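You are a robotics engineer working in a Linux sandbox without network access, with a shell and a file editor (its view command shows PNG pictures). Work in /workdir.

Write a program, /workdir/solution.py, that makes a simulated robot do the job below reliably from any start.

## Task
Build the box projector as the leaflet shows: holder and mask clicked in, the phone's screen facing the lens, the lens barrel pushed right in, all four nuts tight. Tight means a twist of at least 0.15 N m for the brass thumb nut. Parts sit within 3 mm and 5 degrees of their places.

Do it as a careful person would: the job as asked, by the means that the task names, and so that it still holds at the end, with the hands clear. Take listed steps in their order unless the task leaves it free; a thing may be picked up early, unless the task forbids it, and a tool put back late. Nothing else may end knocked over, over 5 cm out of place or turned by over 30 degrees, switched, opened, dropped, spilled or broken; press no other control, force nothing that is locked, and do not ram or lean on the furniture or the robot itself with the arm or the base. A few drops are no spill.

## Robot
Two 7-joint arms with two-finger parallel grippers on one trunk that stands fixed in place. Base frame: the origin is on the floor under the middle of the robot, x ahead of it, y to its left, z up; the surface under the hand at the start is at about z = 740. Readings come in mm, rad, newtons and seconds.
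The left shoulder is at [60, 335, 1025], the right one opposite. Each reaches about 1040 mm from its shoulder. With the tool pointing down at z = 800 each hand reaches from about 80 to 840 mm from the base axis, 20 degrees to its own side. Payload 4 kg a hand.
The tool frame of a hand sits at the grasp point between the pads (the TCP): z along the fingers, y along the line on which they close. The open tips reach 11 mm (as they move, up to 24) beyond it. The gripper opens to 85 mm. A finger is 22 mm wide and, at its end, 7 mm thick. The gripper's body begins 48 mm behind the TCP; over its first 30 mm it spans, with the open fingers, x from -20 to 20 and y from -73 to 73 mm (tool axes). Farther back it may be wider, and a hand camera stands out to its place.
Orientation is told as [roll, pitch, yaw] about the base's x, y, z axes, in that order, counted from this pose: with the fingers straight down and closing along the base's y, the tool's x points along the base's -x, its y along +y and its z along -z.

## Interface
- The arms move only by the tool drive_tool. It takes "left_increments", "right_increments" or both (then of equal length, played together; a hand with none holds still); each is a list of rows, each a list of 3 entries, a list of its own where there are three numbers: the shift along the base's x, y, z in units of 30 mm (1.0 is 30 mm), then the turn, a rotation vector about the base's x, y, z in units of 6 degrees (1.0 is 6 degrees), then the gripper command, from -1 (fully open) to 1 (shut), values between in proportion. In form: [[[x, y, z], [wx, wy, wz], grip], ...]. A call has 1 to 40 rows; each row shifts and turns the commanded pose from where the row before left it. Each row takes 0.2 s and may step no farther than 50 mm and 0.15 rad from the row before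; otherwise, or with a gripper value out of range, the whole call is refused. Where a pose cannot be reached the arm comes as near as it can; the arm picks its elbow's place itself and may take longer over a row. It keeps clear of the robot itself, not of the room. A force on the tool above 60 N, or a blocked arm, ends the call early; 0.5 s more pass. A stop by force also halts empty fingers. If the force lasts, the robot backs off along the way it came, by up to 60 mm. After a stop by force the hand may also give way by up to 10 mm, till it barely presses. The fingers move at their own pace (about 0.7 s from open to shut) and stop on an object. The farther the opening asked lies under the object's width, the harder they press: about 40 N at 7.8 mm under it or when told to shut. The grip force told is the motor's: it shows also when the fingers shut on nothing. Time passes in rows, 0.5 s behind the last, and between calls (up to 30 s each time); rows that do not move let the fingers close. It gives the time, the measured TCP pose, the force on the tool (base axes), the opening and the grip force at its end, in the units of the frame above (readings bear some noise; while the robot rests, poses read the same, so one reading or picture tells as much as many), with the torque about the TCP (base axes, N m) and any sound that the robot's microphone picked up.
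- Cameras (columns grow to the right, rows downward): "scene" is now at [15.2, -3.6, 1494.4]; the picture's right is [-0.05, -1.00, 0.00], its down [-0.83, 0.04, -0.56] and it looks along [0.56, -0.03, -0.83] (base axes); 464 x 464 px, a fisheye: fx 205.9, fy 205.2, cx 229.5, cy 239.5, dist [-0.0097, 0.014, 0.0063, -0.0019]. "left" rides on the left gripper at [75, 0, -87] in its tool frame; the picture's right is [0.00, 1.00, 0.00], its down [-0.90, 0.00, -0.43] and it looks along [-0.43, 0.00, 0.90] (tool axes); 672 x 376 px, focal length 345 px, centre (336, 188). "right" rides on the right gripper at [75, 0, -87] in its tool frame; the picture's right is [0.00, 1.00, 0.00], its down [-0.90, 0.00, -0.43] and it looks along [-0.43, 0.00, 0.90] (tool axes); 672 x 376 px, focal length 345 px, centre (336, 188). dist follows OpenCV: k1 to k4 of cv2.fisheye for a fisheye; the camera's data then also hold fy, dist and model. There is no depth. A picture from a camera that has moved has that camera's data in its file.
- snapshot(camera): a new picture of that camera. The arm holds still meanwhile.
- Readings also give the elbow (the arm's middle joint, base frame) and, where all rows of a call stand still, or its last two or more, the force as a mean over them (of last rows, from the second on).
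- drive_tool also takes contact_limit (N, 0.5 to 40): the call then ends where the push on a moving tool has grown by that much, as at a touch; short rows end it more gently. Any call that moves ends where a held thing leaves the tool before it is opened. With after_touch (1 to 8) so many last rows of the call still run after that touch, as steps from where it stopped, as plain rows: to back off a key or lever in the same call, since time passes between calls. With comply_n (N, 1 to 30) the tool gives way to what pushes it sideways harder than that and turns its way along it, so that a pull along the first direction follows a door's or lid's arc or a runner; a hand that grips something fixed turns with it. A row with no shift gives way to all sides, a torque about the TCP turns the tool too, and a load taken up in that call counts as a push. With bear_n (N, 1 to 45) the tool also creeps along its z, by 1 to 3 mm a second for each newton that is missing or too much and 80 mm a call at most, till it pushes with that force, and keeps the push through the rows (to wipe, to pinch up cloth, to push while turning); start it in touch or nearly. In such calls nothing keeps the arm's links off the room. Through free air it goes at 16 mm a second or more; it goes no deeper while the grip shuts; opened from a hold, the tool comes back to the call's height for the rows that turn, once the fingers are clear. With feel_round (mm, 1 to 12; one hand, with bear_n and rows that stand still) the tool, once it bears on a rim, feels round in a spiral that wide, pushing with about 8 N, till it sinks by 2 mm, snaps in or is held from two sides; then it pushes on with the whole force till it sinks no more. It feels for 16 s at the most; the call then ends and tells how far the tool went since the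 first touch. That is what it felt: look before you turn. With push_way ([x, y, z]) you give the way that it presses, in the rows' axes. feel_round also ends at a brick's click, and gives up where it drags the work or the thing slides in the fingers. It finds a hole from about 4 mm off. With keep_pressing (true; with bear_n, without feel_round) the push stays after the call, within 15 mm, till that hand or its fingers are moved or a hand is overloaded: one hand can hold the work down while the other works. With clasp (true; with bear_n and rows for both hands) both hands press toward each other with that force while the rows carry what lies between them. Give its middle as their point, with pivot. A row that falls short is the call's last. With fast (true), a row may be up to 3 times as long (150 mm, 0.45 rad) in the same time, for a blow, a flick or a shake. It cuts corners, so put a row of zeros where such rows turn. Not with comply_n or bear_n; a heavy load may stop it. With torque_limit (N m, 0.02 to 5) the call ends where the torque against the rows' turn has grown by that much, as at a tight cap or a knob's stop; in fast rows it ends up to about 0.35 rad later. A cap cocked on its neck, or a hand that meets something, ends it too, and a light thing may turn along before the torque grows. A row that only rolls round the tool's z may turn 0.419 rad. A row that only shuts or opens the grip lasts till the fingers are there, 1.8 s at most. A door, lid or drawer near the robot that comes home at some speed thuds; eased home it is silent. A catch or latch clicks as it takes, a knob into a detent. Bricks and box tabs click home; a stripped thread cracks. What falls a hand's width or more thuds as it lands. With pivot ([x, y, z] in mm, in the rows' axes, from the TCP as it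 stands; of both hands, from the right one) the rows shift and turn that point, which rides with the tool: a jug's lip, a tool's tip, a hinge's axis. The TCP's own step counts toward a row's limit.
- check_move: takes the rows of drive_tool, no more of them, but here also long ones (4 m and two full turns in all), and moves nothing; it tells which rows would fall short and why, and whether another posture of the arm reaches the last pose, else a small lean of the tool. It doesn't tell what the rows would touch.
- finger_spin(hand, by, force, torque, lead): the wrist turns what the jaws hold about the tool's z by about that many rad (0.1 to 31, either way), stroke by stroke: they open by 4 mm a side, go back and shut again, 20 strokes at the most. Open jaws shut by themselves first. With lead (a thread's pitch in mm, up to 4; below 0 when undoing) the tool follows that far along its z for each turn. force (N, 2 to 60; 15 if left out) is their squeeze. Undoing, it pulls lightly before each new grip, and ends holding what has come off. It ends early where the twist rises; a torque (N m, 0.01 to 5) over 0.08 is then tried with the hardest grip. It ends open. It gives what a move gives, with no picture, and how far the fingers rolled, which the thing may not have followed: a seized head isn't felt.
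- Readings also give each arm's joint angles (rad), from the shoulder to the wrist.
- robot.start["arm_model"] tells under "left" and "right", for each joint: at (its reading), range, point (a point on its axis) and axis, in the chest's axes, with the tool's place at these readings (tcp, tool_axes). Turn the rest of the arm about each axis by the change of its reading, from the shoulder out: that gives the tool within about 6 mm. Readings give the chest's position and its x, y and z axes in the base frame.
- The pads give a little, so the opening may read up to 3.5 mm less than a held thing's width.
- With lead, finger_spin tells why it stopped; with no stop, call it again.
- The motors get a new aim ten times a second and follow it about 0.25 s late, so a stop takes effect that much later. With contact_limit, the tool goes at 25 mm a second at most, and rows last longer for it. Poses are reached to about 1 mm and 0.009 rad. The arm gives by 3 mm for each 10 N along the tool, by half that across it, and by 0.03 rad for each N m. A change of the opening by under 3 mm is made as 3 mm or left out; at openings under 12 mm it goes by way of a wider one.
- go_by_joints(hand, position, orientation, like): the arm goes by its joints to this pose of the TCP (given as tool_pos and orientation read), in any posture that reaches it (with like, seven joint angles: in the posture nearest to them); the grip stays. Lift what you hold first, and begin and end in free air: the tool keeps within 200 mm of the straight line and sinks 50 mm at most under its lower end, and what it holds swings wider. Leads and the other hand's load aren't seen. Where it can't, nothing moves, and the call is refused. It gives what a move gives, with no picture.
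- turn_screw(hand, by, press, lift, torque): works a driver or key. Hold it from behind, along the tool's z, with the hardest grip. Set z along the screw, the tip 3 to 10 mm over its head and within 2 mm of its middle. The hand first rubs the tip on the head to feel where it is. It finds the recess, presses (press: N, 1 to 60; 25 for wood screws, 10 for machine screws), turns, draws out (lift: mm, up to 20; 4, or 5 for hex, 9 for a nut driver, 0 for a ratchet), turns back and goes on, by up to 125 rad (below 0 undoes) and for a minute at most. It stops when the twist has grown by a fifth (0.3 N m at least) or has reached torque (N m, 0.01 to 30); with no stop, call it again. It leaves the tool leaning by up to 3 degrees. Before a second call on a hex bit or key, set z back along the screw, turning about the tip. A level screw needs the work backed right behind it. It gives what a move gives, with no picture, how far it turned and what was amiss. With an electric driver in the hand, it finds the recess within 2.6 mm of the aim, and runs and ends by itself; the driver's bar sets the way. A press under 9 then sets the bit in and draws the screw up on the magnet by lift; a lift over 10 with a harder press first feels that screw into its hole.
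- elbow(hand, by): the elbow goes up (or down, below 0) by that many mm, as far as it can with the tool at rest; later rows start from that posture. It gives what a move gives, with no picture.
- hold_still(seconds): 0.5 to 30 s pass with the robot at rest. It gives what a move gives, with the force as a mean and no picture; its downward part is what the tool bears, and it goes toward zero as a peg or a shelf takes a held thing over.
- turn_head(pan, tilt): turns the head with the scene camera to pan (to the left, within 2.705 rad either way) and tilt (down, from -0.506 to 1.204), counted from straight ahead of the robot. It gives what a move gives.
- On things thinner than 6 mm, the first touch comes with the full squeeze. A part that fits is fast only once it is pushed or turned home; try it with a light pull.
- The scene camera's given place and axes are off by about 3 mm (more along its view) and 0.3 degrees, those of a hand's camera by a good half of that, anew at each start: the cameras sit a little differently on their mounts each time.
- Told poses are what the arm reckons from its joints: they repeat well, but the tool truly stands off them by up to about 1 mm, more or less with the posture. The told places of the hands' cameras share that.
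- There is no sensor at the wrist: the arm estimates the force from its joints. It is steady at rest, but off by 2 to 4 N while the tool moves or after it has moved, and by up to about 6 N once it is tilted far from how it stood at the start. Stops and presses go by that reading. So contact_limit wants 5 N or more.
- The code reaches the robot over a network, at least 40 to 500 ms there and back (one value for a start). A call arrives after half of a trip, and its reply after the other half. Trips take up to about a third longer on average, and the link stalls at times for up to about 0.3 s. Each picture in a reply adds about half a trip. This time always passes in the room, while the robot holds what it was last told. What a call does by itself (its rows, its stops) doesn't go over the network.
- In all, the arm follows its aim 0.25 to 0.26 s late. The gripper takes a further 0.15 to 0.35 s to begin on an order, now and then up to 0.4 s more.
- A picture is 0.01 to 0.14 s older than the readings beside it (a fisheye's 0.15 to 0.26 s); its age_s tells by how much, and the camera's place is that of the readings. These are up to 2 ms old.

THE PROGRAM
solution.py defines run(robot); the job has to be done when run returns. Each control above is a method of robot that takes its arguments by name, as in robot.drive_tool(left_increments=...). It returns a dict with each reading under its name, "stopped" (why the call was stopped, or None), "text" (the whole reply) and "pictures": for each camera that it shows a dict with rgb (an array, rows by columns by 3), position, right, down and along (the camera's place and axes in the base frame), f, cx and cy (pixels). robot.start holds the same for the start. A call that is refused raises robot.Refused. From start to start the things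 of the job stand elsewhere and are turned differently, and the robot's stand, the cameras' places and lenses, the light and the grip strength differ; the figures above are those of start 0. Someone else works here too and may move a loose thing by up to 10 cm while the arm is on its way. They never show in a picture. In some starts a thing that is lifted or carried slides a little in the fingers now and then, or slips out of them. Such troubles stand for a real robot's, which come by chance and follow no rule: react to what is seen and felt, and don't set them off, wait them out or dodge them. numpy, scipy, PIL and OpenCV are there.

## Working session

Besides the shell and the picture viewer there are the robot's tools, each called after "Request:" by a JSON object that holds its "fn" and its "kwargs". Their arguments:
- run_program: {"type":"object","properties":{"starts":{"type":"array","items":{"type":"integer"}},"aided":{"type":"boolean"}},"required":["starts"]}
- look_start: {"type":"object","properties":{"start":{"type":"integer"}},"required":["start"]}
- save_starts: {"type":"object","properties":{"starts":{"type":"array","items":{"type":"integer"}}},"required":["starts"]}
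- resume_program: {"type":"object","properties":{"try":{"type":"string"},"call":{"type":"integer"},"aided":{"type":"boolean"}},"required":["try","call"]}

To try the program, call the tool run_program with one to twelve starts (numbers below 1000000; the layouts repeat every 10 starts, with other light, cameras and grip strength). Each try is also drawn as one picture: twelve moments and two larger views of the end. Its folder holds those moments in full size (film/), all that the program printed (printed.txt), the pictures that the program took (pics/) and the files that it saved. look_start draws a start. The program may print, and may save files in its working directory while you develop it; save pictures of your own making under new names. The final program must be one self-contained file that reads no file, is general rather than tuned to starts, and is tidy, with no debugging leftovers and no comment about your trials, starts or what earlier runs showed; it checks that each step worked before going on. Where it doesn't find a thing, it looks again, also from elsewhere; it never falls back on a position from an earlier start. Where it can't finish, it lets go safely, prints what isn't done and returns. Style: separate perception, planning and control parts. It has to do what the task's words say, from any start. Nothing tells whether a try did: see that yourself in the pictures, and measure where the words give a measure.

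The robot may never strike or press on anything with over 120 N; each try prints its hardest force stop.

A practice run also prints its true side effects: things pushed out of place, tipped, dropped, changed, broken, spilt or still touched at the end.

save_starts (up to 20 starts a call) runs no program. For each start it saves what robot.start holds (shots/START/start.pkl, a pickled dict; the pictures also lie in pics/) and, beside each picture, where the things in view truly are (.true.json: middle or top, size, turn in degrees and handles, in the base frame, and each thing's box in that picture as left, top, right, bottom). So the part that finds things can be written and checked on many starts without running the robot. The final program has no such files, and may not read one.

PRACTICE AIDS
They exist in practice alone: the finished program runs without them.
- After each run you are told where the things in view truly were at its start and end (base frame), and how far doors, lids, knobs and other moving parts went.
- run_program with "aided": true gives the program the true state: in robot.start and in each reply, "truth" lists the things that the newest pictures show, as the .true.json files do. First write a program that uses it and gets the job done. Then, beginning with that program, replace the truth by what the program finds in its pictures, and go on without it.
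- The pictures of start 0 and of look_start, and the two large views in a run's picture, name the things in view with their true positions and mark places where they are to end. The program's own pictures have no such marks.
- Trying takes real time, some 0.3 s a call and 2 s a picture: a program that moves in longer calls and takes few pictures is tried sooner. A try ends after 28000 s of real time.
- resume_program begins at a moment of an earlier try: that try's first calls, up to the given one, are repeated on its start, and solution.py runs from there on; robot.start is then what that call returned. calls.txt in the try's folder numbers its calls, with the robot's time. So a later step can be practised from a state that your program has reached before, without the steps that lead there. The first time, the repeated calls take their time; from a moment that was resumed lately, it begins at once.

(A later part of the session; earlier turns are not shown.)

View /workdir/pics/v1.png

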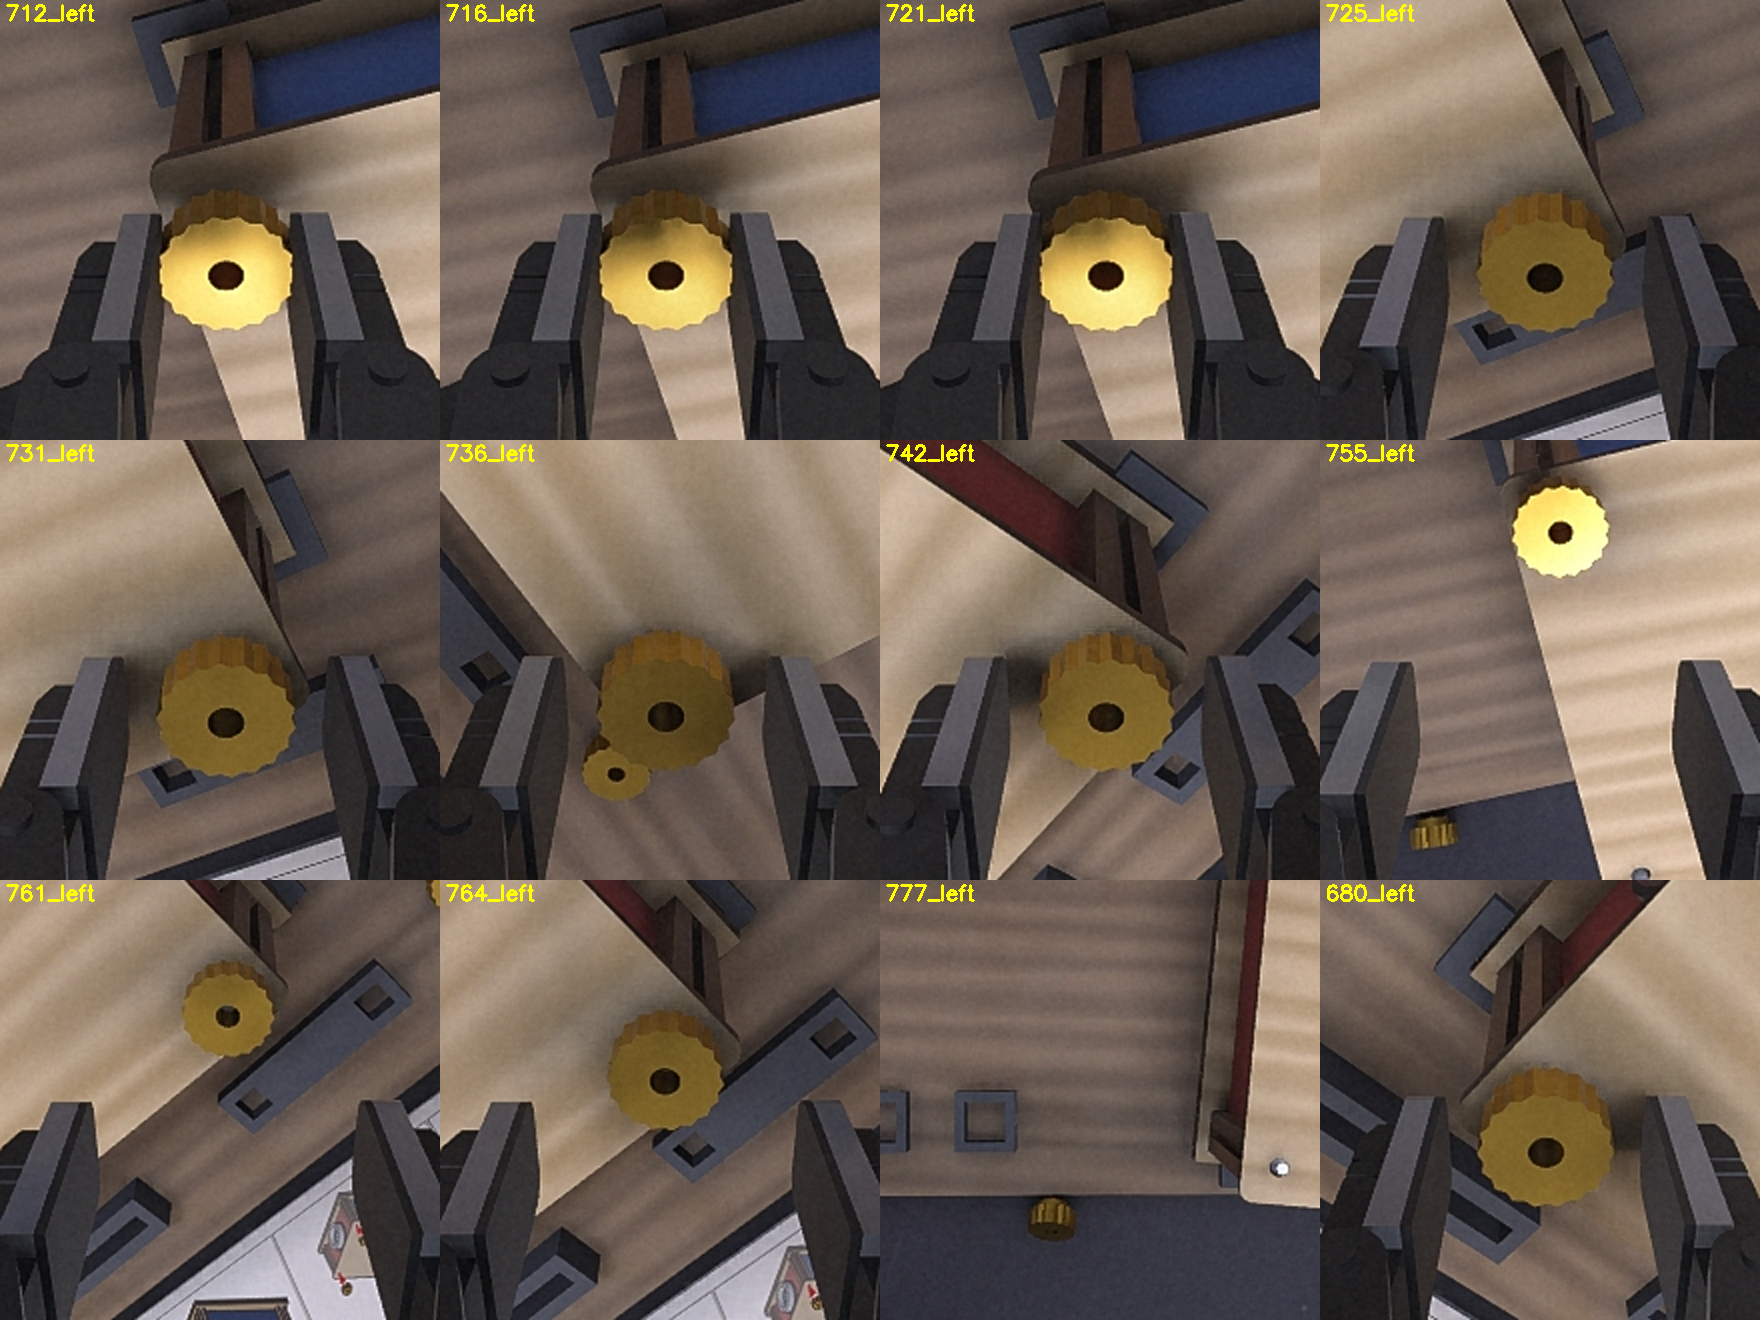

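View /workdir/pics/v.png

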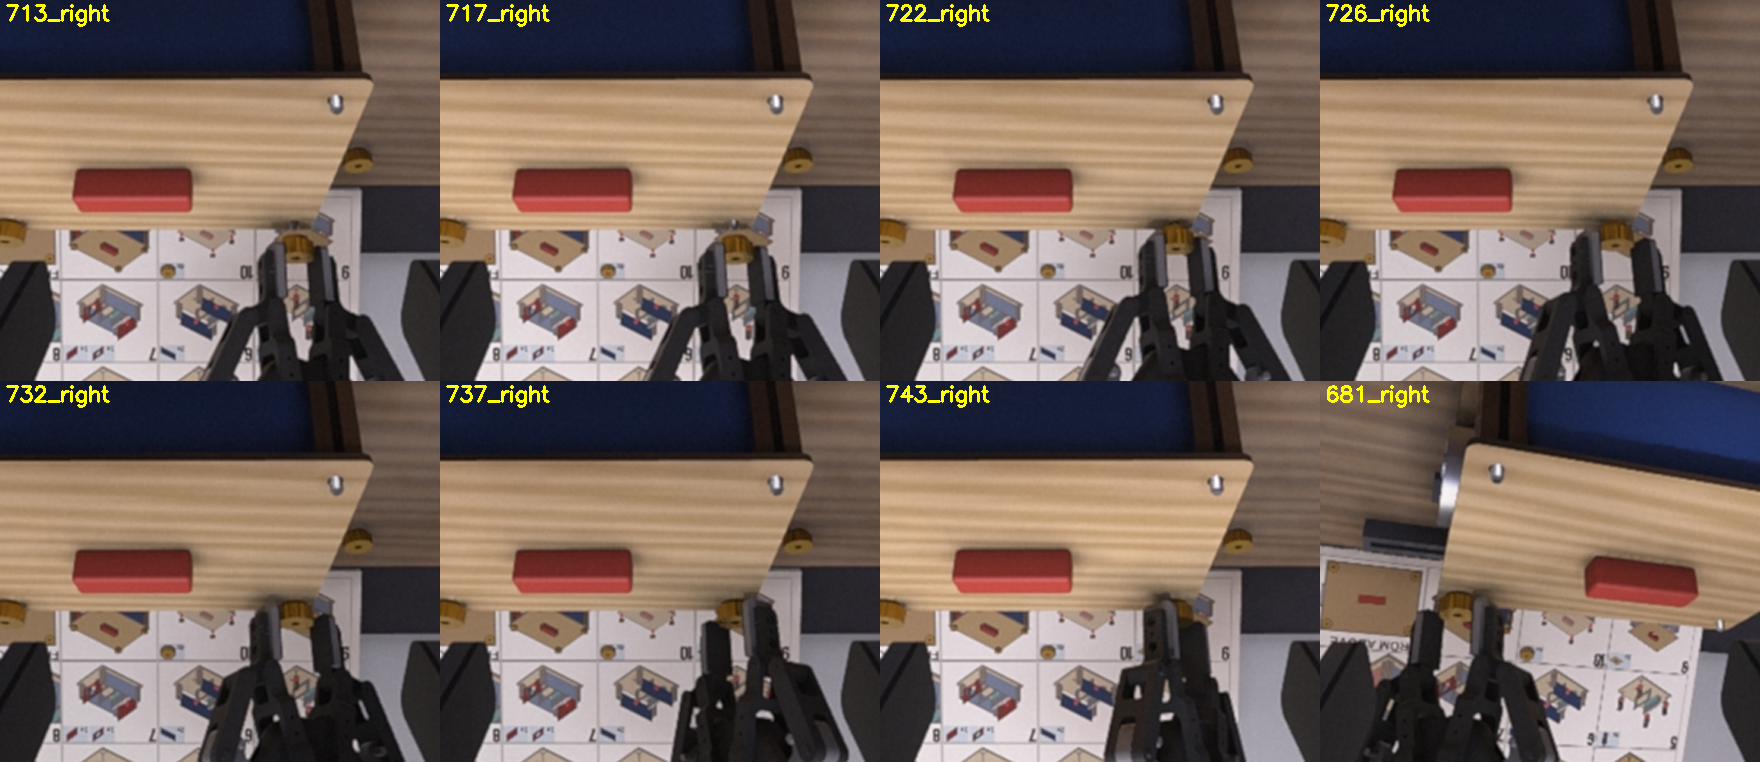

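```bash
cd /workdir; echo ------; grep -n "def dev_ladder" -A22 dev/devlog.py; cat dev/s7_resume.py; cat dev/mkresume.py
```

```text
------
28:def dev_ladder(h):
29-    if not DEV["aided"]: return False
30-    h.arm.jaws(h.place.opening)
31-    return True
32-def dev_choose(w, seat):
33-    DEV["c"] = DEV.get("c", 0) + 1
34-    pickle.dump(dict(seat=LEAFLET.index(seat), parts=[(p.kind.name, p.pose, p.seated) for p in w.parts], frames=[a.joints.frame for a in w.arms],
35-                     shunned=[a.joints.shunned for a in w.arms]), open("c%03d.pkl" % DEV["c"], "wb"))
36-    note("  . choose c%03d" % DEV["c"])
37-DEV = {"n": 0, "calls": 0, "truth": None, "t0": time.time(), "clock": 0}
38-def note(*a):
39-    print("[%d %.0f %.0f %.0f]" % (DEV["calls"], DEV["clock"], time.time() - DEV["t0"], time.process_time()), *a, file=LOG, flush=True)
40-def log_call(name, arguments, reply):
41-    DEV["calls"] += 1
42-    DEV["clock"] = reply.get("clock", DEV["clock"])
43-    if reply.get("truth"): DEV["truth"] = reply["truth"]
44-    extra = [l for l in reply["text"].split("\n") if not l.startswith(("left_", "right_", "chest", "head", "clock", "left joints", "right joints"))]
45-    side = arguments.get("hand") or arguments.get("camera") or ("left" if "left_increments" in arguments else "right")
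46-    if name not in ("snapshot", "hold_still"):
47-        opts = {k: v for k, v in arguments.items() if k not in ("left_increments", "right_increments", "hand", "position", "orientation", "like", "push_way")}
48-        if name == "go_by_joints": opts = "dq %.2f" % np.abs(np.array(arguments["like"]) - reply[side + "_joint angles"]).max()
49-        note("  .", name[:5], side[0], opts or "", reply[side + "_tool_pos"], "F", reply[side + "_contact_force"], "T", reply[side + "_ft_torque"], "o", reply[side + "_opening"], "q", np.array(reply[side + "_joint angles"]), [e[:60] if "changed by as much" in e else e[:300] for e in extra] or "")
50-def log_view(arm, view):


import base64, zlib
CASES = pickle.loads(zlib.decompress(base64.b64decode("eJzdXHdcE8nfpimKDdTzrIiKHZEUqsCscroqFqQXqSEYQhUSAQXF3jgbwd4rVmxnRSaiiOhhQ1FEAUVFOkoRC/jOZnch9Hjn7+4+7/5Bdqftd56Z78ywzzMTqRTDcpOTXBGiETgmsqbvo9oFC9yDBCLiVjlYEBAYyPUUzYhSEnBDBSL7LAU5OY5vAMfHSENHW0fFl+slcBUEBPi6BgYEG2k46bIY2rpaGiyGnjZTS4Ohw2BqGzqTqQKCvLn+AneBd4A/Sogya2nQf3SYVBpOAErBEbh6BQRxuI1TUWkkLwyaK2wpPiCQ6+/tP8dIw0BXm0EGzQlyDw6kC60zmx/g7S/QcPef48slTB+jo62no0+UpGegp6UxhqHNMGChOmizGZJA8l4XpWBq6xpQL+P6egSEoMxMPUPCCraBPvHDYOmytRnOKkHec3gN4GEz9bT1ibL1mdoMAh89ljaTTtcMQGMk4FC1I1O1ARGZqBWMqHc1AIkMa4QSHdwUJgkuOtosAi30qG/IJqDRZekRoUwm0fDaLEOGBCgGi34lDRXDQIeo+xiWrgQyBpupT2DF4XGDBRoIJm8KgDGSZDokTky2tgGdxj1UYogTg+49OmyyblqSTOQzHUkE1iOAQp2dVXhcd0+NQHd/LQ2Bt69AAhHDQNLyhjpsZ1FUO0kHF+Fy1BXVpUE3FzkTDhO5UxKHY8E3WMSFY+uPSG64UaqN+7skB11a/Q1w85j+6MPRb9yo7k17fwt56BtuVNeG3tBm+s7S3iHCMZtJXsRFWSvV+FIVV2viKJLXwFzftWYxi9vj4G35hYn77lzH4cfijbyg04NwULV+9ojKxPU4eEP8zB6Jg08zs8d5Og7AMaUDT1VMAg9yo6R8hwQz8AEF5sJA6iZmhMQ6VM2GTkSmn3+cxFzMXUqBv2Hnn+hK5UapNXGmhshACnQpZHo041ltwtmtkae1maFLA8+TagC1Ju4nwsHlbcS1Pap7UyckmyCZboK0Q7lWn+5l4DAfNYDGzZ04qI4WxPMXfsHBn/yFnzMHP0SNMn61vvmtWNQEffckzLt9nhvVScopSUy9KCjF8+g22DyNboOGzkkaQFlYZypqA0XKAaQclUhLJAdldKc30ntd2N9sTD0yktLo0Lp0DaKb4kqn4yLrGvqzxDqQXLrr7JiutjgoIjsmN6pDoDdHIAxCJpGTHIfrz5XcdmhQL4xJvQHTom+2+FM4tJOARr3g2cnje2x24LA0kOjWc6VaWskzIIQC6f2Zm8w7drE4TLxc6XDuQQRynXvKrgGPNFBh7r4BqB9ICssVrhu02fIaDq4tmy5vtOkAasxB37Unvz/CjZL3Ql3FO17Su6MUOKHoyfc06Z0KnDD05FdGPXkRT96HyU6l5OkdTFoKl77cUjWa/x4HUSc6MIblh+EgjLQBh66DxoQw1ichY/wCPLm+oihlL+9gHjeMiwZB9zlc12DUE+/pgnCEYZRi0BwP0QwhDUIzyAlrJe9GXkk6I45trKIgkUIOOjZuajCKDJFGDhS9cOas4sbgwLas/e+XriTjIJPs6A2RowJxMD0CTl50dxMOqYxcniGySCSNm1BOGrc5keRTXUV3X5pVuFz9Em8CqqQSMUI1V8fwKKpqwY/pOjKpkUe6jpyjo3R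smO5SdWSRIQ3r+Ao/1XP+q7qJAFUnmmgsn0Z1JANxYDNtq2v7KhGqI5nxx+u4jxwjiDoKozq6B/m5kg2PasqzIKqr4E7VIJceTd4WZsivE4ahIb7o18I41SFoNNkYb7PiN0s0xI+525P7fhMa4i3lIh6P1yWG+Pg0x+WrCDDQYMWlvV/cIeC3jSNXbcAx6kbi1WL5Lbe+PgpOxzHqhttyWrAv+7LBDkvkjUqmpS63OwtaSSuWs+2jNrlmL45RNy2kRVYGEuMqbSU2g/Z4wV7yRuzWmWxcSfS0YGqyEbwjO3qDMQrztCVDsbBqqhjP2VK5AzOp3At9qZ4j2CqVewE1pWEhZtRNsHTuyN1U4cFiqvCgndLRu6gxODiBSuc2jYxGHc491LtuHG46ksIyqUrA16YTHEs4GjgomBr1C+puDesIcg60sxr2ayIOnv7yR3DBOR4O3ier3h3pspuMfpqT9WjVvUAc5LXXfDm2715UXkKX4hFReWR0QQln4JqOijjMyVOMu5ivisP4HGFVzaDvZPQrIrDbZxwUkrNUvdNIolm0T/WlBhBYPwe0D/b19iRnm9XkxY1SFHACRY3Ao9ARD/eihvSOkoWF9ExFl4pDC8orobQZdaH1rk3Z06aVQp4Z4Wdu5PwtVJ1uM8Abzd8H+ppn7j2EhvyAUY6TdgWj+XtDzuCew2rR/O3qmMHnyxPzd+yJ2T1qUOfv/+VExntTLs/jv+1ZPJ/GPiVu3qemR9LRFaRXNPQplx70okSN6uDeZAgZ7UW5knheKOUVYSOkcgvdqML9jCmXm1ck9e75B+hVZDTlckKxVO75h+npjB7zvTZQLckTtOhOQNqdQLKltdsxzxs4KCXmWaXFjVY9aQqdp1xx0cXBCWqxDEsWB8jxMqPI6FfI165fO4QcR+7hxV/tX+Pg7tbk10uwS2R0Pj3lvY6w9a0YiBbftxKyD4K3KZQrE37ZryMO8t9tf6xlvAeHk8iplIyum0z6NpqPUfUipPyIt4hE4yjZAPVomGFkct7iJp4ziu771EvIN45qMvE38BzaoOY8B81W8hzJfKwUzEVTlHlHNHa7BwkkXhul4uEr5BIrQGIJ08tf6BcYpo2W80FcbT+hr8DbPSjIPUwU1dk1iIvW+MGCICFHIIpGSxxJSrTo8fckk0SLzOWWi8zkPUQrRZaiEeby5krmSitEvLiodp6CsEAukUnBy0C0ehUZrxglbyyaMWPG1O/okvwxlxOIPFabkZ1a7rQx+VsG5Zq9ykDDdNQVOUvcenoK+RavMiBCZvBOoGGR4+7rHoTs5l2KUvBgSFse3ozlZvLyohUowUpRVLdAX3dvf40gricFLO8U7wwBD+9cQ3Cuour2vOOcuuRZEPwj1P9O/vdSsPjMNV9NQT+gdUHp1wMP5mEWgRpJF7+XwoM5LsuHZwTB2E0eW7dODQc94z4cLPC3wU5Zp1q2Nw8H7M7XKnQH9oCjZwirUlE5m/rssrD6bihTdVcjozv5cv2DNTxQa7ZhMMcwxkUnyB4WZXGO1aAXvcv1fno0/WiCsHOve3b9fbGO/LtbvyGDnQ1+4xDp1jgkevmusYBLec+NfZZMFlt4nPIjnrsYaR65cD42od/aOSW1qBy3h5yKIYlsmQ1WRNNWq4Y+1eP88gLkw2/3xBM2x+bCNwcyLtgYcEHVkBsH7D6HikOuKMijcGC9uqDDG5RuzfNfKl/GzYBTnjqf1ejjiD2bePb1OwEXKKhp37UpMQdXq3idqpGhPidXjT7k+BTIamh7XoCvJzeoVVupPFB5dk/WsMP74huWNVNMhbfhFE1tkAzOrAEygcpLIVD1FwpatTQuSTNRQasYukLBWIMZz2Gl0eva6tOucNypapMPF33FlYm4JgoH7473y2qP0hnlpsXd3zEO8MOPhTgqW2Cvuj7jm15xhaz8YZdtSo3g0Ont3nxFqCp3Skl6WNpDLCOqvMLWjKwtLGiX5/sCtDvj1OPg8SIw8v5GQ376bFiyw5qphXmJlU4+O3LoeBG83P/X9cUo3f3shTG/3DADD7KXxhfFM8WvzXLijI/aAIGgQul+kA3wXpzogvo0uH0rC68p+0lGPpugkjLlbQG4uCem3TbbVzAuJfzhrntecLFL9fO8b57iu991gvfbvgKs2Yd2m6N0Y3enRm8KsgJTs3KcD/WbiKkms4/1TXUCdoYP0q6s9IRHvw3iViEj1SK3dDPN+0lGVrFibzAGH4W+B/8MG1hVCvtEnk232m0Cp6f8NvVIBE/8ycm5S/+qUrA9f0YHc5Tu6grOye5aLuBCl5qKtxle4tTZSbMeLHKBFaqbTRbH6sO51+8bEUhaJAUYT6geLauRUUrof8nWOyado9mCIu2xxiU3jJ/VKL5RusgJLcQ3tJRwIX4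HeTm5tg09Hd+8IbShtI+fbjgWtDXB/YOGiv+/GNqCIT9uKFpY8QL8uX+9m6KRvlkb2ryodOLxstuq5Oce7PMjk1LDlZbcCKzhZCX7pET+YjKbyjvempVK2mv69Ei71Hzj15cGG6ajrrYaX9b1IgGoimQF1faK767dcLXVLheBqc7+J12Pl8KXU469DuTEwyD/QdqMPCHGGtauKmNRLtS6te7I2BN7wRKHU+eLHPJh2OGvz/YYmmMTdn5co8fOB2H3wipr866D6lTgco2VC8VfNqeY5cu8gEL/+XsFufuR/723Zu9L6zd65171B5s5B+2JBd+nmPzUcDlHWJvpFBrbbSm24MJ2s0q04Eu7f3iIiZ46qFwagnVl8sFyK17QEE9HbLafYJI/ep5mefXu51oHUKuhduAjKoc1tSoz5u5K2QBuxb5veoOeeB0zhQPLb8t/R+U6eniPvlVpDtcU9O+p32sp1nPJo6MoHO6Um9At7ZApjNy7Ipn9iQ2uh6dc5g5yxG6M3z59SRkbfJ+xyFb5kznoNaDXIKKcrY7vNBxSZbOPG6UczBP6+3M9yW8hziKuMEqJ4+5HfTInv2+2VItLDf814sU3+4/RKauCRVYrlMEvCvd6WxYUwWPMnnwePxNG9NuhXbbCEmvvpnWdaJ8t7/SGZ7LMoG2Zxopfq23A/dedj7O2FkH3JeXlGVV2cKkdO8EL5euVPFHRoqAIeKy1Sn1abiP+a+2guFzEd0Xj82qz3pJ0Yj4JmKoX+St2x4iMK0TUh+G/h8Ebq6e9vt62BHEnE6zK8opgod9CU19BJkx5wjmavtoSU3Iuf06sJoNEEWlCj9lgSByzOqVyJjwc7/ToSO5d+OgTPLNypyOYNp33nYPyqQ85B1E5wN/J9/PRxL+DwVxpDHzIukdSGOylMRAKcUyYIwkjPmcpNC8UeNO6UIBtaEgIBZgMtjZBrOuwDbUNmhUK0BR4Ayr8fyIWYDYrFmC0JBZg6+hKdAEE2ywRC5C8t4GEBdfVlcgFdCUkOLtO31AnF9BnEPoINoshobdZ+rr11HwjkAiqnMnQI1AyRI8yqgV0mP87vQCzeb2ATot6ARZbQq7r6pHNaKivT2IjoffZ+roS3BiGEqj09BrrBZh6bEnl2AyGtiEBlgGbQKE5vUAdzf8/1wuwSOMNGLLKBRYZSOJwjJ9Cs6VzWpUL1PHUzRDW/4pcgOQTmpML1JHVLckFMghebVYRDiRcXa+VOPyYH/q4pvwCDqrGdLVV6h2Ng1cEXavUBwfV1KdQTFHf/NaR0t3NyQXKqe+18z9QYMaE09VsTi6wiEF9u/TpSKVfbyi5+QG5QL1Y49+SC1AN0JxcoK7rtSgXSCdZXITz1zzftWabcVhKyAc0XyLA6SbIIkkRHFRS/AumeMUF5StpTi4QGElaLA6jGaeYvRQR2pxcILJJVf9TcoG0PImcAgf5ZFeVXS7ApkDDDChAsC1rqb4lLRdI22Q0MjnsCA5LQrb7WJz+2Lxc4F23DZuvbr2Nwz9tn9w/lroHhXR/Gtz7m0VDQvgtTZTdqU3ym/3lJA7zRkuYBAkh/G+KBZIJ9x6tIINYYP5Cil3xGUJLeCqb4ga5NCnQulggc+2JuZ3P4cCjXbz8Af+xOMg8siJxWOSuRkQ6GYgDK4qkg1TGHyfSLxHD18T9/KtoxdSaXmD+Oqp78POpoWfjzaZqkjoypq6a0JkkdxpWM4vggRyk9QJ7bHaYKN9uVE0yUIrApDL+eDUvqpgQ8haqmo0lA/wUeVIyWqcayCiq3bHgQz4a6S3Uhy6rSCZG+iKtN57b0Eg/6sbgkQPPoxHo6tL7Wp+d0cCjmXdc6KmDhhn2V+s9ouX/T1UD9GQlKGlWNUCRkFioKdVTuKRXUqoBihbF5hdRN8IX0hSmNRU6N5emMM2l+NFFLCqUn04VTkkXqGg9unPSixLPF39JNZBhUMpO3+eBg2JKNdKgjiDn9McFZ2uTcPDnftbOrgk5OChwmFpR9mwixfvv/dzR53IUDt5ct05ZXhaAw5x7gUZfF24ko/MIAZdGEg7fEgxqAHr3qaVvhp56xySj39I6tDxUdPZBrBGrSKuNIK0jklk1sMiQAoVPKzwN3rWtGqgTANA6p0aygDoHt5UiY1uzUsiPJ72Mn4F+yclc/zwCshtC7otfafKBrcRkns95MdkH+dTY/WWOgevRZD7bpCS0N0Kjss+pTTMHRyAvu7zT4PTUC1x+JlnOf9jF+G/qTWxTQdCHWtwJqMVgI//SoiQCIeeoVqT+n6X8K5yKDrtF+cI8fykPma9JRc+lJQLB7uQsRXYRau4S+1BGYHMTpP1rBGWwDyVjwJzJdKiGxfU1bOpdDUUET5LSDVY4mOOgpBfRO642WgvlEBN16BM0+SI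fdH/zCYeFPXPj0xxXkNFZxPQ9sBwH78NMMhZ5XMTBCzOtQ/NDfcno92NyuvSbOw+HuXMIN7yCg/sSTdopMvpNRwVi7kC5y6fze6nPxKGVtBjGQ7I6mVwnkZFaaPGryBrSnsWvprovtohuEhoWsSHpw1z+l3pU6tUEk2ifoN5GvpoObSqxk4BGW1bvj9JqAt5hKS2BvLSWoPUvyrJ94NmWd+hB6EVXoDJrazeCJwr+csbsRfc+cMu79NHpD+Zh7T537F3yvRRey7H/Xv6HK8gesGHNm/d+cGz8cJ3d1yzEx/seC41Az5dHJGUNLO4LphwZqUh8bLyx4uHxO91NMLlWr3q+SVoX0UKN+KMUiE8+keOWHrOIVrYCa3drRRNEdq9PtT3OTu0LDm071pX5UYA53MhNJgjxh0d1KpVQulvBNcr5C21A5dbynvgONyz95Bd5H/R8Zt3aTx9P94Wz1o4bS5RjOHX/HzcUjWQ1mT9WoUWWhDZV6NVpxATxADiiw4cs4hNn90niA9gNXThnwqVi0QcBNrjfXbMYZOpv611Ep/eqQ6YxW6hzdBnUGqo99/AwL0zV5oNIFz1vm66/JTFOF/h9eT4SpQcB6lmTl3+VXWwgw6dy2uR3/N1LEi+5gg1OQ9SIDqHO6Pts8pEOwEtjGOj5cB6WuKpmQRUy+dlL+UWMy64gY256cHyeB0yv7j20Ux8dTH7ZPIVC9Kxnt+tm1Mz28EzoLe8vqJxYnzficTWymyyrqIO2m6s3OTtm22RQPEA0h4B6+u9jegxtrwY2m02EjEfzsGvTfhOXIbvfclS0F2+ZDG4KNc8q7PMH5v37OMlfssHkHJ5U5u31B4J1aaoLEtWgi5GV7QdUjmtFeq5b7c/VddA2YyUXu0xKDAXT07LjMtC7NhqW9ltz4app8Cd9dng/X8y103E3FA5PufXuSqR7GFzIOv7neDh9uNz6Oa6Txa7zhTbEs8/23crPXK+aqhrcPU3U3e9LanLyk58j7aBtlctZapeLbPGc42rewU4IQw+fHJUxyxiIuvXPVxwoEI9bn5dgbC0EI495uiSgdFuEGXesuKHQeGrfDl/OO2A9/LO0jRxNwekFDvmvPEKhSvW0Hc+RrUeXzrjYPfbVz1J31JlLZWu+uL9O+/1UgQdt7Mtoy9q1he+hUs4FjZ493sBHv42fvGaPDXwQJ0g97sUXc06phPTq8QbUfsxOIdLtYnUq+KSGw0zVQ1vNy6zEigfKhEfYZnCUy6iE8VG20D7D7QjBTESsfzg4p1xmZQLfq+0Rzab9PHXfdaVwRJeVJdEmSeCy8u0DPaK14OQ++UGHD3qIlSoAX2SSBAd1z1Yl0i35pHp+iR0TdHDafHCutQ22qZtpuPmvw+CyQUDTQcgGHQ30JSPjEO/r/QbU/FRT1cMGdS7VKAWKXd/uPXUsFU65HZCftFAfTJkgN/JcUqD4waKTd2KPpYJh5/vPLUbplg9fdiTlkS1YZfT4ttsjTJyQrfg5W34SfDk9evOYp9YwZOaWxwSqNQ7CbIuKn2vq42OOL9JKAdv/dIrcmiuwXe/S09bfRoFP05OXxEzwEgsFaY9rVl8BJrHTsjJROuHAlC+Pu08GYxW1PeZ0c8Pcl2+2t/Fmwv5n4kbHmOLQOzGeQ6DaL9n217ufZTa1ddUHbeywGZndjngXgcFKAVMrA1+C8WAnRzUxCE5Zx3ryccI8cWXBI61vgS9h1ZSF7tdQuvgeLxP0tk8GpwpSNe9u9RA/uuYPy9WCQDl3yW71rXag/Yb7fEKJt/vlgcSsrixMVlyXto2r8XEL8f4Ps6H+AuUMTnYprBwTnrD1wQW4Zt3yIT7tw8QLu6/sGvzJDXxdmqHwBIWnxC364J5dCiauKx4KYjzF3v1TjKrRYLbj1v32FakOwLj7ekUHHQ+wDw/Zu+DOUJm7gAymlopmmJZw0MJpzemi2Je3YdYmm4yJ7SyB45SUKg7DRrwhrbDvYRR+5ZlaZCmnFCoqDRnzTWQETwC339njfMQJ93FxzidLcLv64PpBQ0eAEH7v9WhVA1e4HDzip/hTUY0YHVszXlgCGIdKH0fvTYOMPprFfYOnwBPcSjsLjXDxYvvBV7fsTQNxdwp/NUDpHn0Sj+Rv44HeILTi0iuW+HJx8Ohz94fDkjPPWGHO3jB0cnR+JSGhHG4fa9fBWFZT21B/0NbeZX1RP+DYA4YEDjVB7gttcg6EDVvvCFxHl1XNXWaHdXJlDEnH70LdP9c4lLAdQajeiZybZqVg4abwG2F9nTDVj+q7k81KYc31V710Cxhw5WGdW49R+jEBi+NCFnxuQ4XxQ/Q/bfKO3h0jvyfNAJ8H36ohVqYvLnl9tVrNBEsnskv2L16MWS55yCGqkmuRlfg1cQZYtnafRcg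ta8C4lJPsYmeORRbk/+6QZA0Knub2mL6LCQOf5xsR5XRcYzY/89rfUgDQJqaaWYTGVfUEoRHxb4miMysCN76CFnDDDOOsqGWLMbmyr0mECGD02I7v+vT6BfTxUVH5Km8KQjjLdnUvMse63ejIcFI0BarnPwy6Ai1A7gqtOKIcragBE+1v/3URAN+W+s73UyQAne0/D/S0swU23b9cq04vghcjLy73u5oJz9uxT/1WaYnp5F/4hVgkL6rK3HPnuTOIKI54nKU2EYKv4QdqM9+AVwE23yz9bcFNr8PBXiif4Z2jvl/Si4DiR8azYtW/Q38nKtTT327UZwI5DvXr9jMlAMOznRe7WznB7iX9rLWfFMGa9zcvPU/MhMYC5UKV2ZbYt6Fz3xAYZNZsExgfcYKjjDs++ayvB0d982Wsi7sHRtkv9vlWOQ7qK8dziXyDzWL8GU+KwPCi87HnFW3/BgaPpTCQ41J19yB/MWcpCcBGDUlYKxKAJ22cFcBkaRtoabAMmNp6BGerw66n5Vs+K+AfJf+bPymAoPcl3L8ueUAAg0lugNdhSPhtXaYhqQQwJKh7bV02q8lhAbqEIUzicAQJ+89qnv1n6ZKHBbD1tYkX6BgytNmt0P+NOft/jPlv+aQAHbZEjsBi6pInBehINBJsHQl5ztSR4MQmTwpAP01OCjCkTgpgM6mTAtjEaRItnBQwpp76N2yJ+m9I8f/oGQEMSWUMWTIfEeBCfVIMobmf9W6kW8l8RAB985/j/Osq3gLnD14lEgcB3MDB6yOSrdg4+EAxz6BaqTexQx2HOXWHBhjaq3pMT8PFSsTvo4/Ncf7k3isc49Obi2MEdDWb4/wXjKO+LXrQ2y03dpGR828Gmf8g59/2EQGHCH5/bD8cSLYqIwjgu3m3zyOoEeD0yQB3xEu7+2/5HQefMgc/eOs2AccU6Q3zTTn/ORQRIqY31mGbzShMWz0iIJKuKrZBkUrfGuffFJkGwP0szj+eZriLya4qO+fPoDl/Dfrogy1eTTeBg/hlf7y4BXrisDRVN9Y+zLR5zj9/wdQhhuIiHF4gKP/dy3CYO3SSyuFpOo2OCGhfJZoUvAQHZzqfjcl/dQZlJLb6DfjlX+f8/yQFOzJw/vNWkS0j9rCg+sMmeh+uNBmONd5hCy1JWr8hGU5uHa7f+d/65vl6FoHK+ONk+AHiWI3PmXx1xdY5/wW19Lj/gh56ujZTzaaUIEZLjKSrKdnROQAHdahkSgQk4Y2qSQbWK2MglfHHq7nld8mBLVQ1m3D+WooNOX800h+0zlp4GI30+/5ITl29lhjpX5TpLNJEI327oB0juvVAIz1BT/LT0MBjfNS7rzAVjfS2OdPabVL9/8n5z6QHCEF+s5wkPZfNpY9a4VZJc/5bqVA+tQMZE96UKnyBPf1ujLoJNpY+CmA21enqVh1B0qbVL0reU7ldrEjFwI9x/iCHPqCjkOke3u/5rEac/8v8V6dX7x2Ow0eScwSUcVBAHoFCsnfPeR0fx/QejYP3wYufZlaswkF2gmRyInPnS04/UUed6/q1Q2o7c3B4qwiecbID1NZmybZpgMok9j2PCWn07qm0Ooz2GdlPCnClT2GgwBOzz1EqtVY4/3qEpkpx/k0mojp72rRSyB9IehnfWJHi/A/tXaA7apkBMZmH5lcdBWgyF0rmCeRTfibLd0ZFo8n8rE/1vN1ozfXpyQbxScXnaDIv0dT19nfg8k0V//OcP64oO+dPHcAhFlQ1p6lxpXfuC1dTLsCT3vc/R0yVKaTdNExeitQXfqVWOXz6vI/QDlKFL6BkIWIP2nlDIqWjKaFv/bqTr0q1Kt9CUWbO/5DkQCBjHJRW790wJqdLI87/MY8QrnXBwVr69KcSq3UEQ0/5x8pvl4fs34n8iKD8L5xCXUPio32pgwNQUIStH1ppUEdzgfNxM7ssmy5PRue6EcdFJaPcoYqTXjh7NjoAo0572Xg/P6qhg2JDzt+J6r5SqNGwWJAty+U7Kzbl/Os9yqhVj6LPFCBBq5v7RjV3gkADzr/B+QFt7HiT7ZMO+ab/+p44/u+KMlB5Ixq97Qet/YFtcTJpFBrY/JcPVWjBpr+wSU5mGp0yPHiz79ZHKXy4pHDJrYrvpWD+xIkx7271gzeXW3/UvzcPy9/uolJZWwo3yrF6LUviw9R71T7vvq4Hm5662D5bYYOdyb93+QR6VmSF8beKNEHOrGgjOeLbvuaY/RY/m0anbFaPzvHty/EAZiZHLhJSg3zn6uEXj81NSOpdGxLdzxfDDr2+gMLhiZBCSbq8i4W6z1Q6A+cQa+ULcyeLF+9nxhLPQ69Uprmp+yXUzBn3nWDPUv0HXNuZ9JNodMpWZoD6IcLGC5//jJjczQOsWmdlW4FjcNQ44b7RfQX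iXVo7l+9X84DJkasWE5zIlyG+Q3OjPeD707dHD1nlgH14kZJYOwADk/iaXlqbPcD6mboORHkKyrhw1Nz7MtPordLSlK0TFVecPPvtCTw+ev0pjy4lMGHz8X5TgS1s345ZERfhJdb0K5/r2aUEbLlQOOk8Sve+e4Bj6BUVoL5hmOHlBePFTi5GM589x+DasXYTxu6whrsrZqsS3/itWU9vV/0AgXpFsWVKijL17sAV21XvPIKqCSbycltKwCW5ZysvqNrClR3a2ZZVe4qHR7tw5beUQO2lN4NUULr27PdH1wVYgQVHY2ckhdljX2DYhxzWZDA85rP+qj8dQehG1z3ER+3yL2GJZZY/1VQT05ERT8Pegt/2dvLoczkPPlZ/8vSqrQX04K42PVbjKX5TnpvS93Ie2NB93IB0lM414/tDCGeAHUVmiQGKE7Hw9ioTL5z8mhAfukR9pr8tXFd8rAOBavQjte7qlT/V1B6OxTHrSu9BPdV7BfodSkH64XSrDhH74MAOU8s87H3EuW9VBsib5kEbhVym2qA7cPOqL94pcm+hbeH86ztHOokjNd/HTtryBm7bsKxHh0HXYceszHym+nuwXH3hpQGPh8hqahu0dMMh91/flM5/2jawzdpYb2ujd/0Pz06Q2db/wKkEf99W7J+ytU2VkkxLm39OpcTfLjO2/+45UTLu+6dt9hx4dJYYjY2luxXfpvkFwd35G+7XdJsPdGfOsxwfbo9x3xYb3Yv1BuF3b6vudigFajXrtj85mgLydz0sz33dG8u6p2HiYRQB3+1bb/81NgWeVtgyLgKl+1Wnmvt8SGM/bd5mWbl/yuQvTpl6T/XY8LHBq4XEDFSxIeZD0nJnaLhwHu7VcylWfn7LKoL7X+R24DSvIxsG8tIDduyxB8usvhoCXw7WWwdnT9llD4IcN3n/sdIZmPToa0QsEEYNDL+79tbf4/4pE6NHH7lo5xQIyz0vOhejovMW3JmlqWELr/LODolRXoo9nXQfK0Im5iX+Lii2D4SWqlaDnhc4gSlFK3S+2nGwCRPGJGo/dgIPb/Hf7jW2Be1zenQiNpFrLoCdxqX9V7j/xOfbTm/eYwSNb1/nF2cUwVPKhXeGxWVCK69x1oM5lpj3uVkahBzs5q7e2eURuiApI+tDbYwjdPcLNA8+WAuvHuiyYaq5IxheYtZ9OMo3o8OHtQUZReBV1d0z4t5/h/sfqlTPe+fMIeHa60n+5vxU7h/mnpw4zMkP5pt05TOzi+Az3y6F77ZmwuxDHJNRZyyxUwG6ywi198cbG89PbceHZScNoqf/5gQHbhfOeOqVDL3vD1DTnzII7HZMmF6B8pVUbFc3zS4Cega3vVNu/x0M9KUwoLdJRFL6B7FrHfcv1P4/pcVXgg==")))
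class Proxy:
    def __init__(self, robot, start): self.robot, self.start = robot, start
    def __getattr__(self, name): return getattr(self.robot, name)
def run(robot):
    now = robot.hold_still(seconds=0.5)
    case = CASES[min(CASES, key=lambda t: abs(t - now["clock"]))]
    DEV.update(aided=True, drops={})
    builder = Builder(Proxy(robot, case["start"]))
    w = builder.workplace
    w.link.readings = now
    K = {k.name: k for k in KINDS}
    w.parts = [Part(K[n], p, s) for n, p, s in case["c"]["parts"]]
    for arm, frame in zip(w.arms, case["c"]["frames"]):
        arm.take_stock(); arm.joints.frame = frame; arm.mount, arm.wood = case["cams"][arm.side]
    builder.left_to_do = LEAFLET[case["c"]["seat"]:]
    try:
        for seat in builder.left_to_do[:2]:
            builder.fill(seat)
            print("done", seat.kind.name)
    except Trouble as trouble:
        print("Stopped", trouble)
    builder.clear_hands()
import pickle,base64,glob,sys,zlib,os
import numpy as np
cases=[a.split(':') for a in sys.argv[1:]]   # run:start:dump:clock
out={}
for run,start,dump,clock in cases:
    d=f'/workdir/runs/{run}_start{start}'
    s=pickle.load(open(f'/workdir/shots/{start}/start.pkl','rb'))
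    s={k:v for k,v in s.items() if k!='truth'}
    s['pictures']={k:{a:(np.array(b).tolist() if a!='rgb' else None) for a,b in p.items()} for k,p in s['pictures'].items()}
    c=pickle.load(open(f'{d}/{dump}.pkl','rb'))
    cams={}
    for f in sorted(glob.glob(d+'/v0[12]*.pkl')):
        v=pickle.load(open(f,'rb')); cams[v['side']]=(v['mount'],v['wood'])
    out[float(clock)]=dict(start=s,c=c,cams=cams)
blob=base64.b64encode(zlib.compress(pickle.dumps(out))).decode()
open('s7_resume.py','w').write('''

import base64, zlib
CASES = pickle.loads(zlib.decompress(base64.b64decode("%s")))
class Proxy:
    def __init__(self, robot, start): self.robot, self.start = robot, start
    def __getattr__(self, name): return getattr(self.robot, name)
def run(robot):
    now = robot.hold_still(seconds=0.5)
    case = CASES[min(CASES, key=lambda t: abs(t - now["clock"]))]
    DEV.update(aided=True, drops={})
    builder = Builder(Proxy(robot, case["start"]))
    w = builder.workplace
    w.link.readings = now
    K = {k.name: k for k in KINDS}
    w.parts = [Part(K[n], p, s) for n, p, s in case["c"]["parts"]]
    for arm, frame in zip(w.arms, case["c"]["frames"]):
        arm.take_stock(); arm.joints.frame = frame; arm.mount, arm.wood = case["cams"][arm.side]
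    builder.left_to_do = LEAFLET[case["c"]["seat"]:]
    try:
        for seat in builder.left_to_do[:2]:
            builder.fill(seat)
            print("done", seat.kind.name)
    except Trouble as trouble:
        print("Stopped", trouble)
    builder.clear_hands()
''' % blob)
```

```bash
cd /workdir; ls runs | tr '\n' ' '; for r in runs/02[4-7]_*; do echo -n "$r: "; awk '{t=$2; if($4=="finger_spin") printf "%d ", t-p; p=t}' $r/calls.txt; echo; done
```

```text
002_start1 003_start0 004_start0 005_start0 006_start0 007_start0 007_start1 007_start2 007_start3 007_start4 007_start5 007_start6 007_start7 007_start8 007_start9 009_start0 010_start0 011_start0 012_start0 013_start0 014_start101 014_start102 014_start104 014_start105 014_start108 015_start103 015_start104 016_start110 016_start111 016_start112 016_start113 016_start114 016_start115 016_start116 016_start117 016_start118 016_start119 017_start0 017_start1 017_start2 017_start3 017_start4 017_start5 017_start6 017_start7 017_start8 017_start9 018_start120 018_start121 018_start122 018_start123 019_start130 019_start131 019_start132 019_start133 019_start134 019_start135 019_start136 019_start137 019_start138 019_start139 019_start140 019_start141 020_start200 020_start201 020_start202 020_start203 020_start204 020_start205 020_start206 020_start207 020_start208 020_start209 020_start217 020_start218 021_start142 021_start143 021_start144 021_start145 021_start146 021_start147 021_start148 021_start149 021_start150 021_start151 021_start154 021_start155 023_start150 024_start143 025_start155 026_start220 026_start221 026_start222 026_start223 026_start224 026_start225 026_start226 026_start227 026_start228 026_start229 026_start234 026_start238 027_start240 027_start241 027_start242 027_start243 027_start244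 027_start245 027_start246 027_start247 027_start248 027_start249 027_start253 027_start255 runs/024_start143: 
runs/025_start155: 
runs/026_start220: 63 72 26 11 63 72 26 14 64 59 50 12 62 59 51 11 
runs/026_start221: 64 72 36 11 63 72 27 11 67 59 70 12 64 72 26 33 
runs/026_start222: 78 66 41 11 64 72 27 12 62 64 64 21 11 62 72 36 12 
runs/026_start223: 
runs/026_start224: 63 59 40 12 63 72 26 11 62 72 35 11 62 72 38 12 
runs/026_start225: 63 72 26 11 63 72 27 12 67 64 60 24 12 66 72 23 12 
runs/026_start226: 65 59 39 11 64 59 40 12 63 72 36 11 63 71 36 24 
runs/026_start227: 64 59 38 11 64 59 40 11 62 59 50 11 63 63 49 11 
runs/026_start228: 63 72 26 11 64 59 39 12 65 67 56 11 64 59 39 12 
runs/026_start229: 62 62 52 12 63 72 26 12 63 60 49 11 61 72 37 12 
runs/026_start234: 63 72 26 12 64 59 49 29 62 71 37 12 60 59 64 11 27 
runs/026_start238: 63 72 26 11 64 72 25 11 67 63 59 24 13 60 59 53 11 
runs/027_start240: 64 60 40 12 64 59 39 11 63 72 37 12 62 72 27 13 
runs/027_start241: 63 72 26 11 64 72 26 12 67 63 59 31 12 63 72 27 12 
runs/027_start242: 65 60 38 13 63 59 40 11 62 63 64 21 12 60 60 52 57 
runs/027_start243: 62 72 27 12 63 59 40 11 62 72 36 11 60 72 39 11 
runs/027_start244: 64 59 41 12 64 59 40 72 19 
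runs/027_start245: 62 59 40 12 64 72 27 11 64 64 67 24 11 65 72 25 11 
runs/027_start246: 64 60 39 38 63 63 54 49 63 72 35 35 62 59 50 60 
runs/027_start247: 75 68 42 12 63 59 40 12 63 59 50 36 63 63 53 12 
runs/027_start248: 63 60 49 12 63 59 40 12 63 59 49 11 64 59 39 11 
runs/027_start249: 65 59 39 12 63 72 27 12 62 73 36 12 60 72 38 12 
runs/027_start253: 63 73 26 11 64 59 40 11 63 72 36 12 60 60 53 11 
runs/027_start255: 63 59 40 12 64 60 49 11 68 64 60 23 11 66 72 24 12 
```

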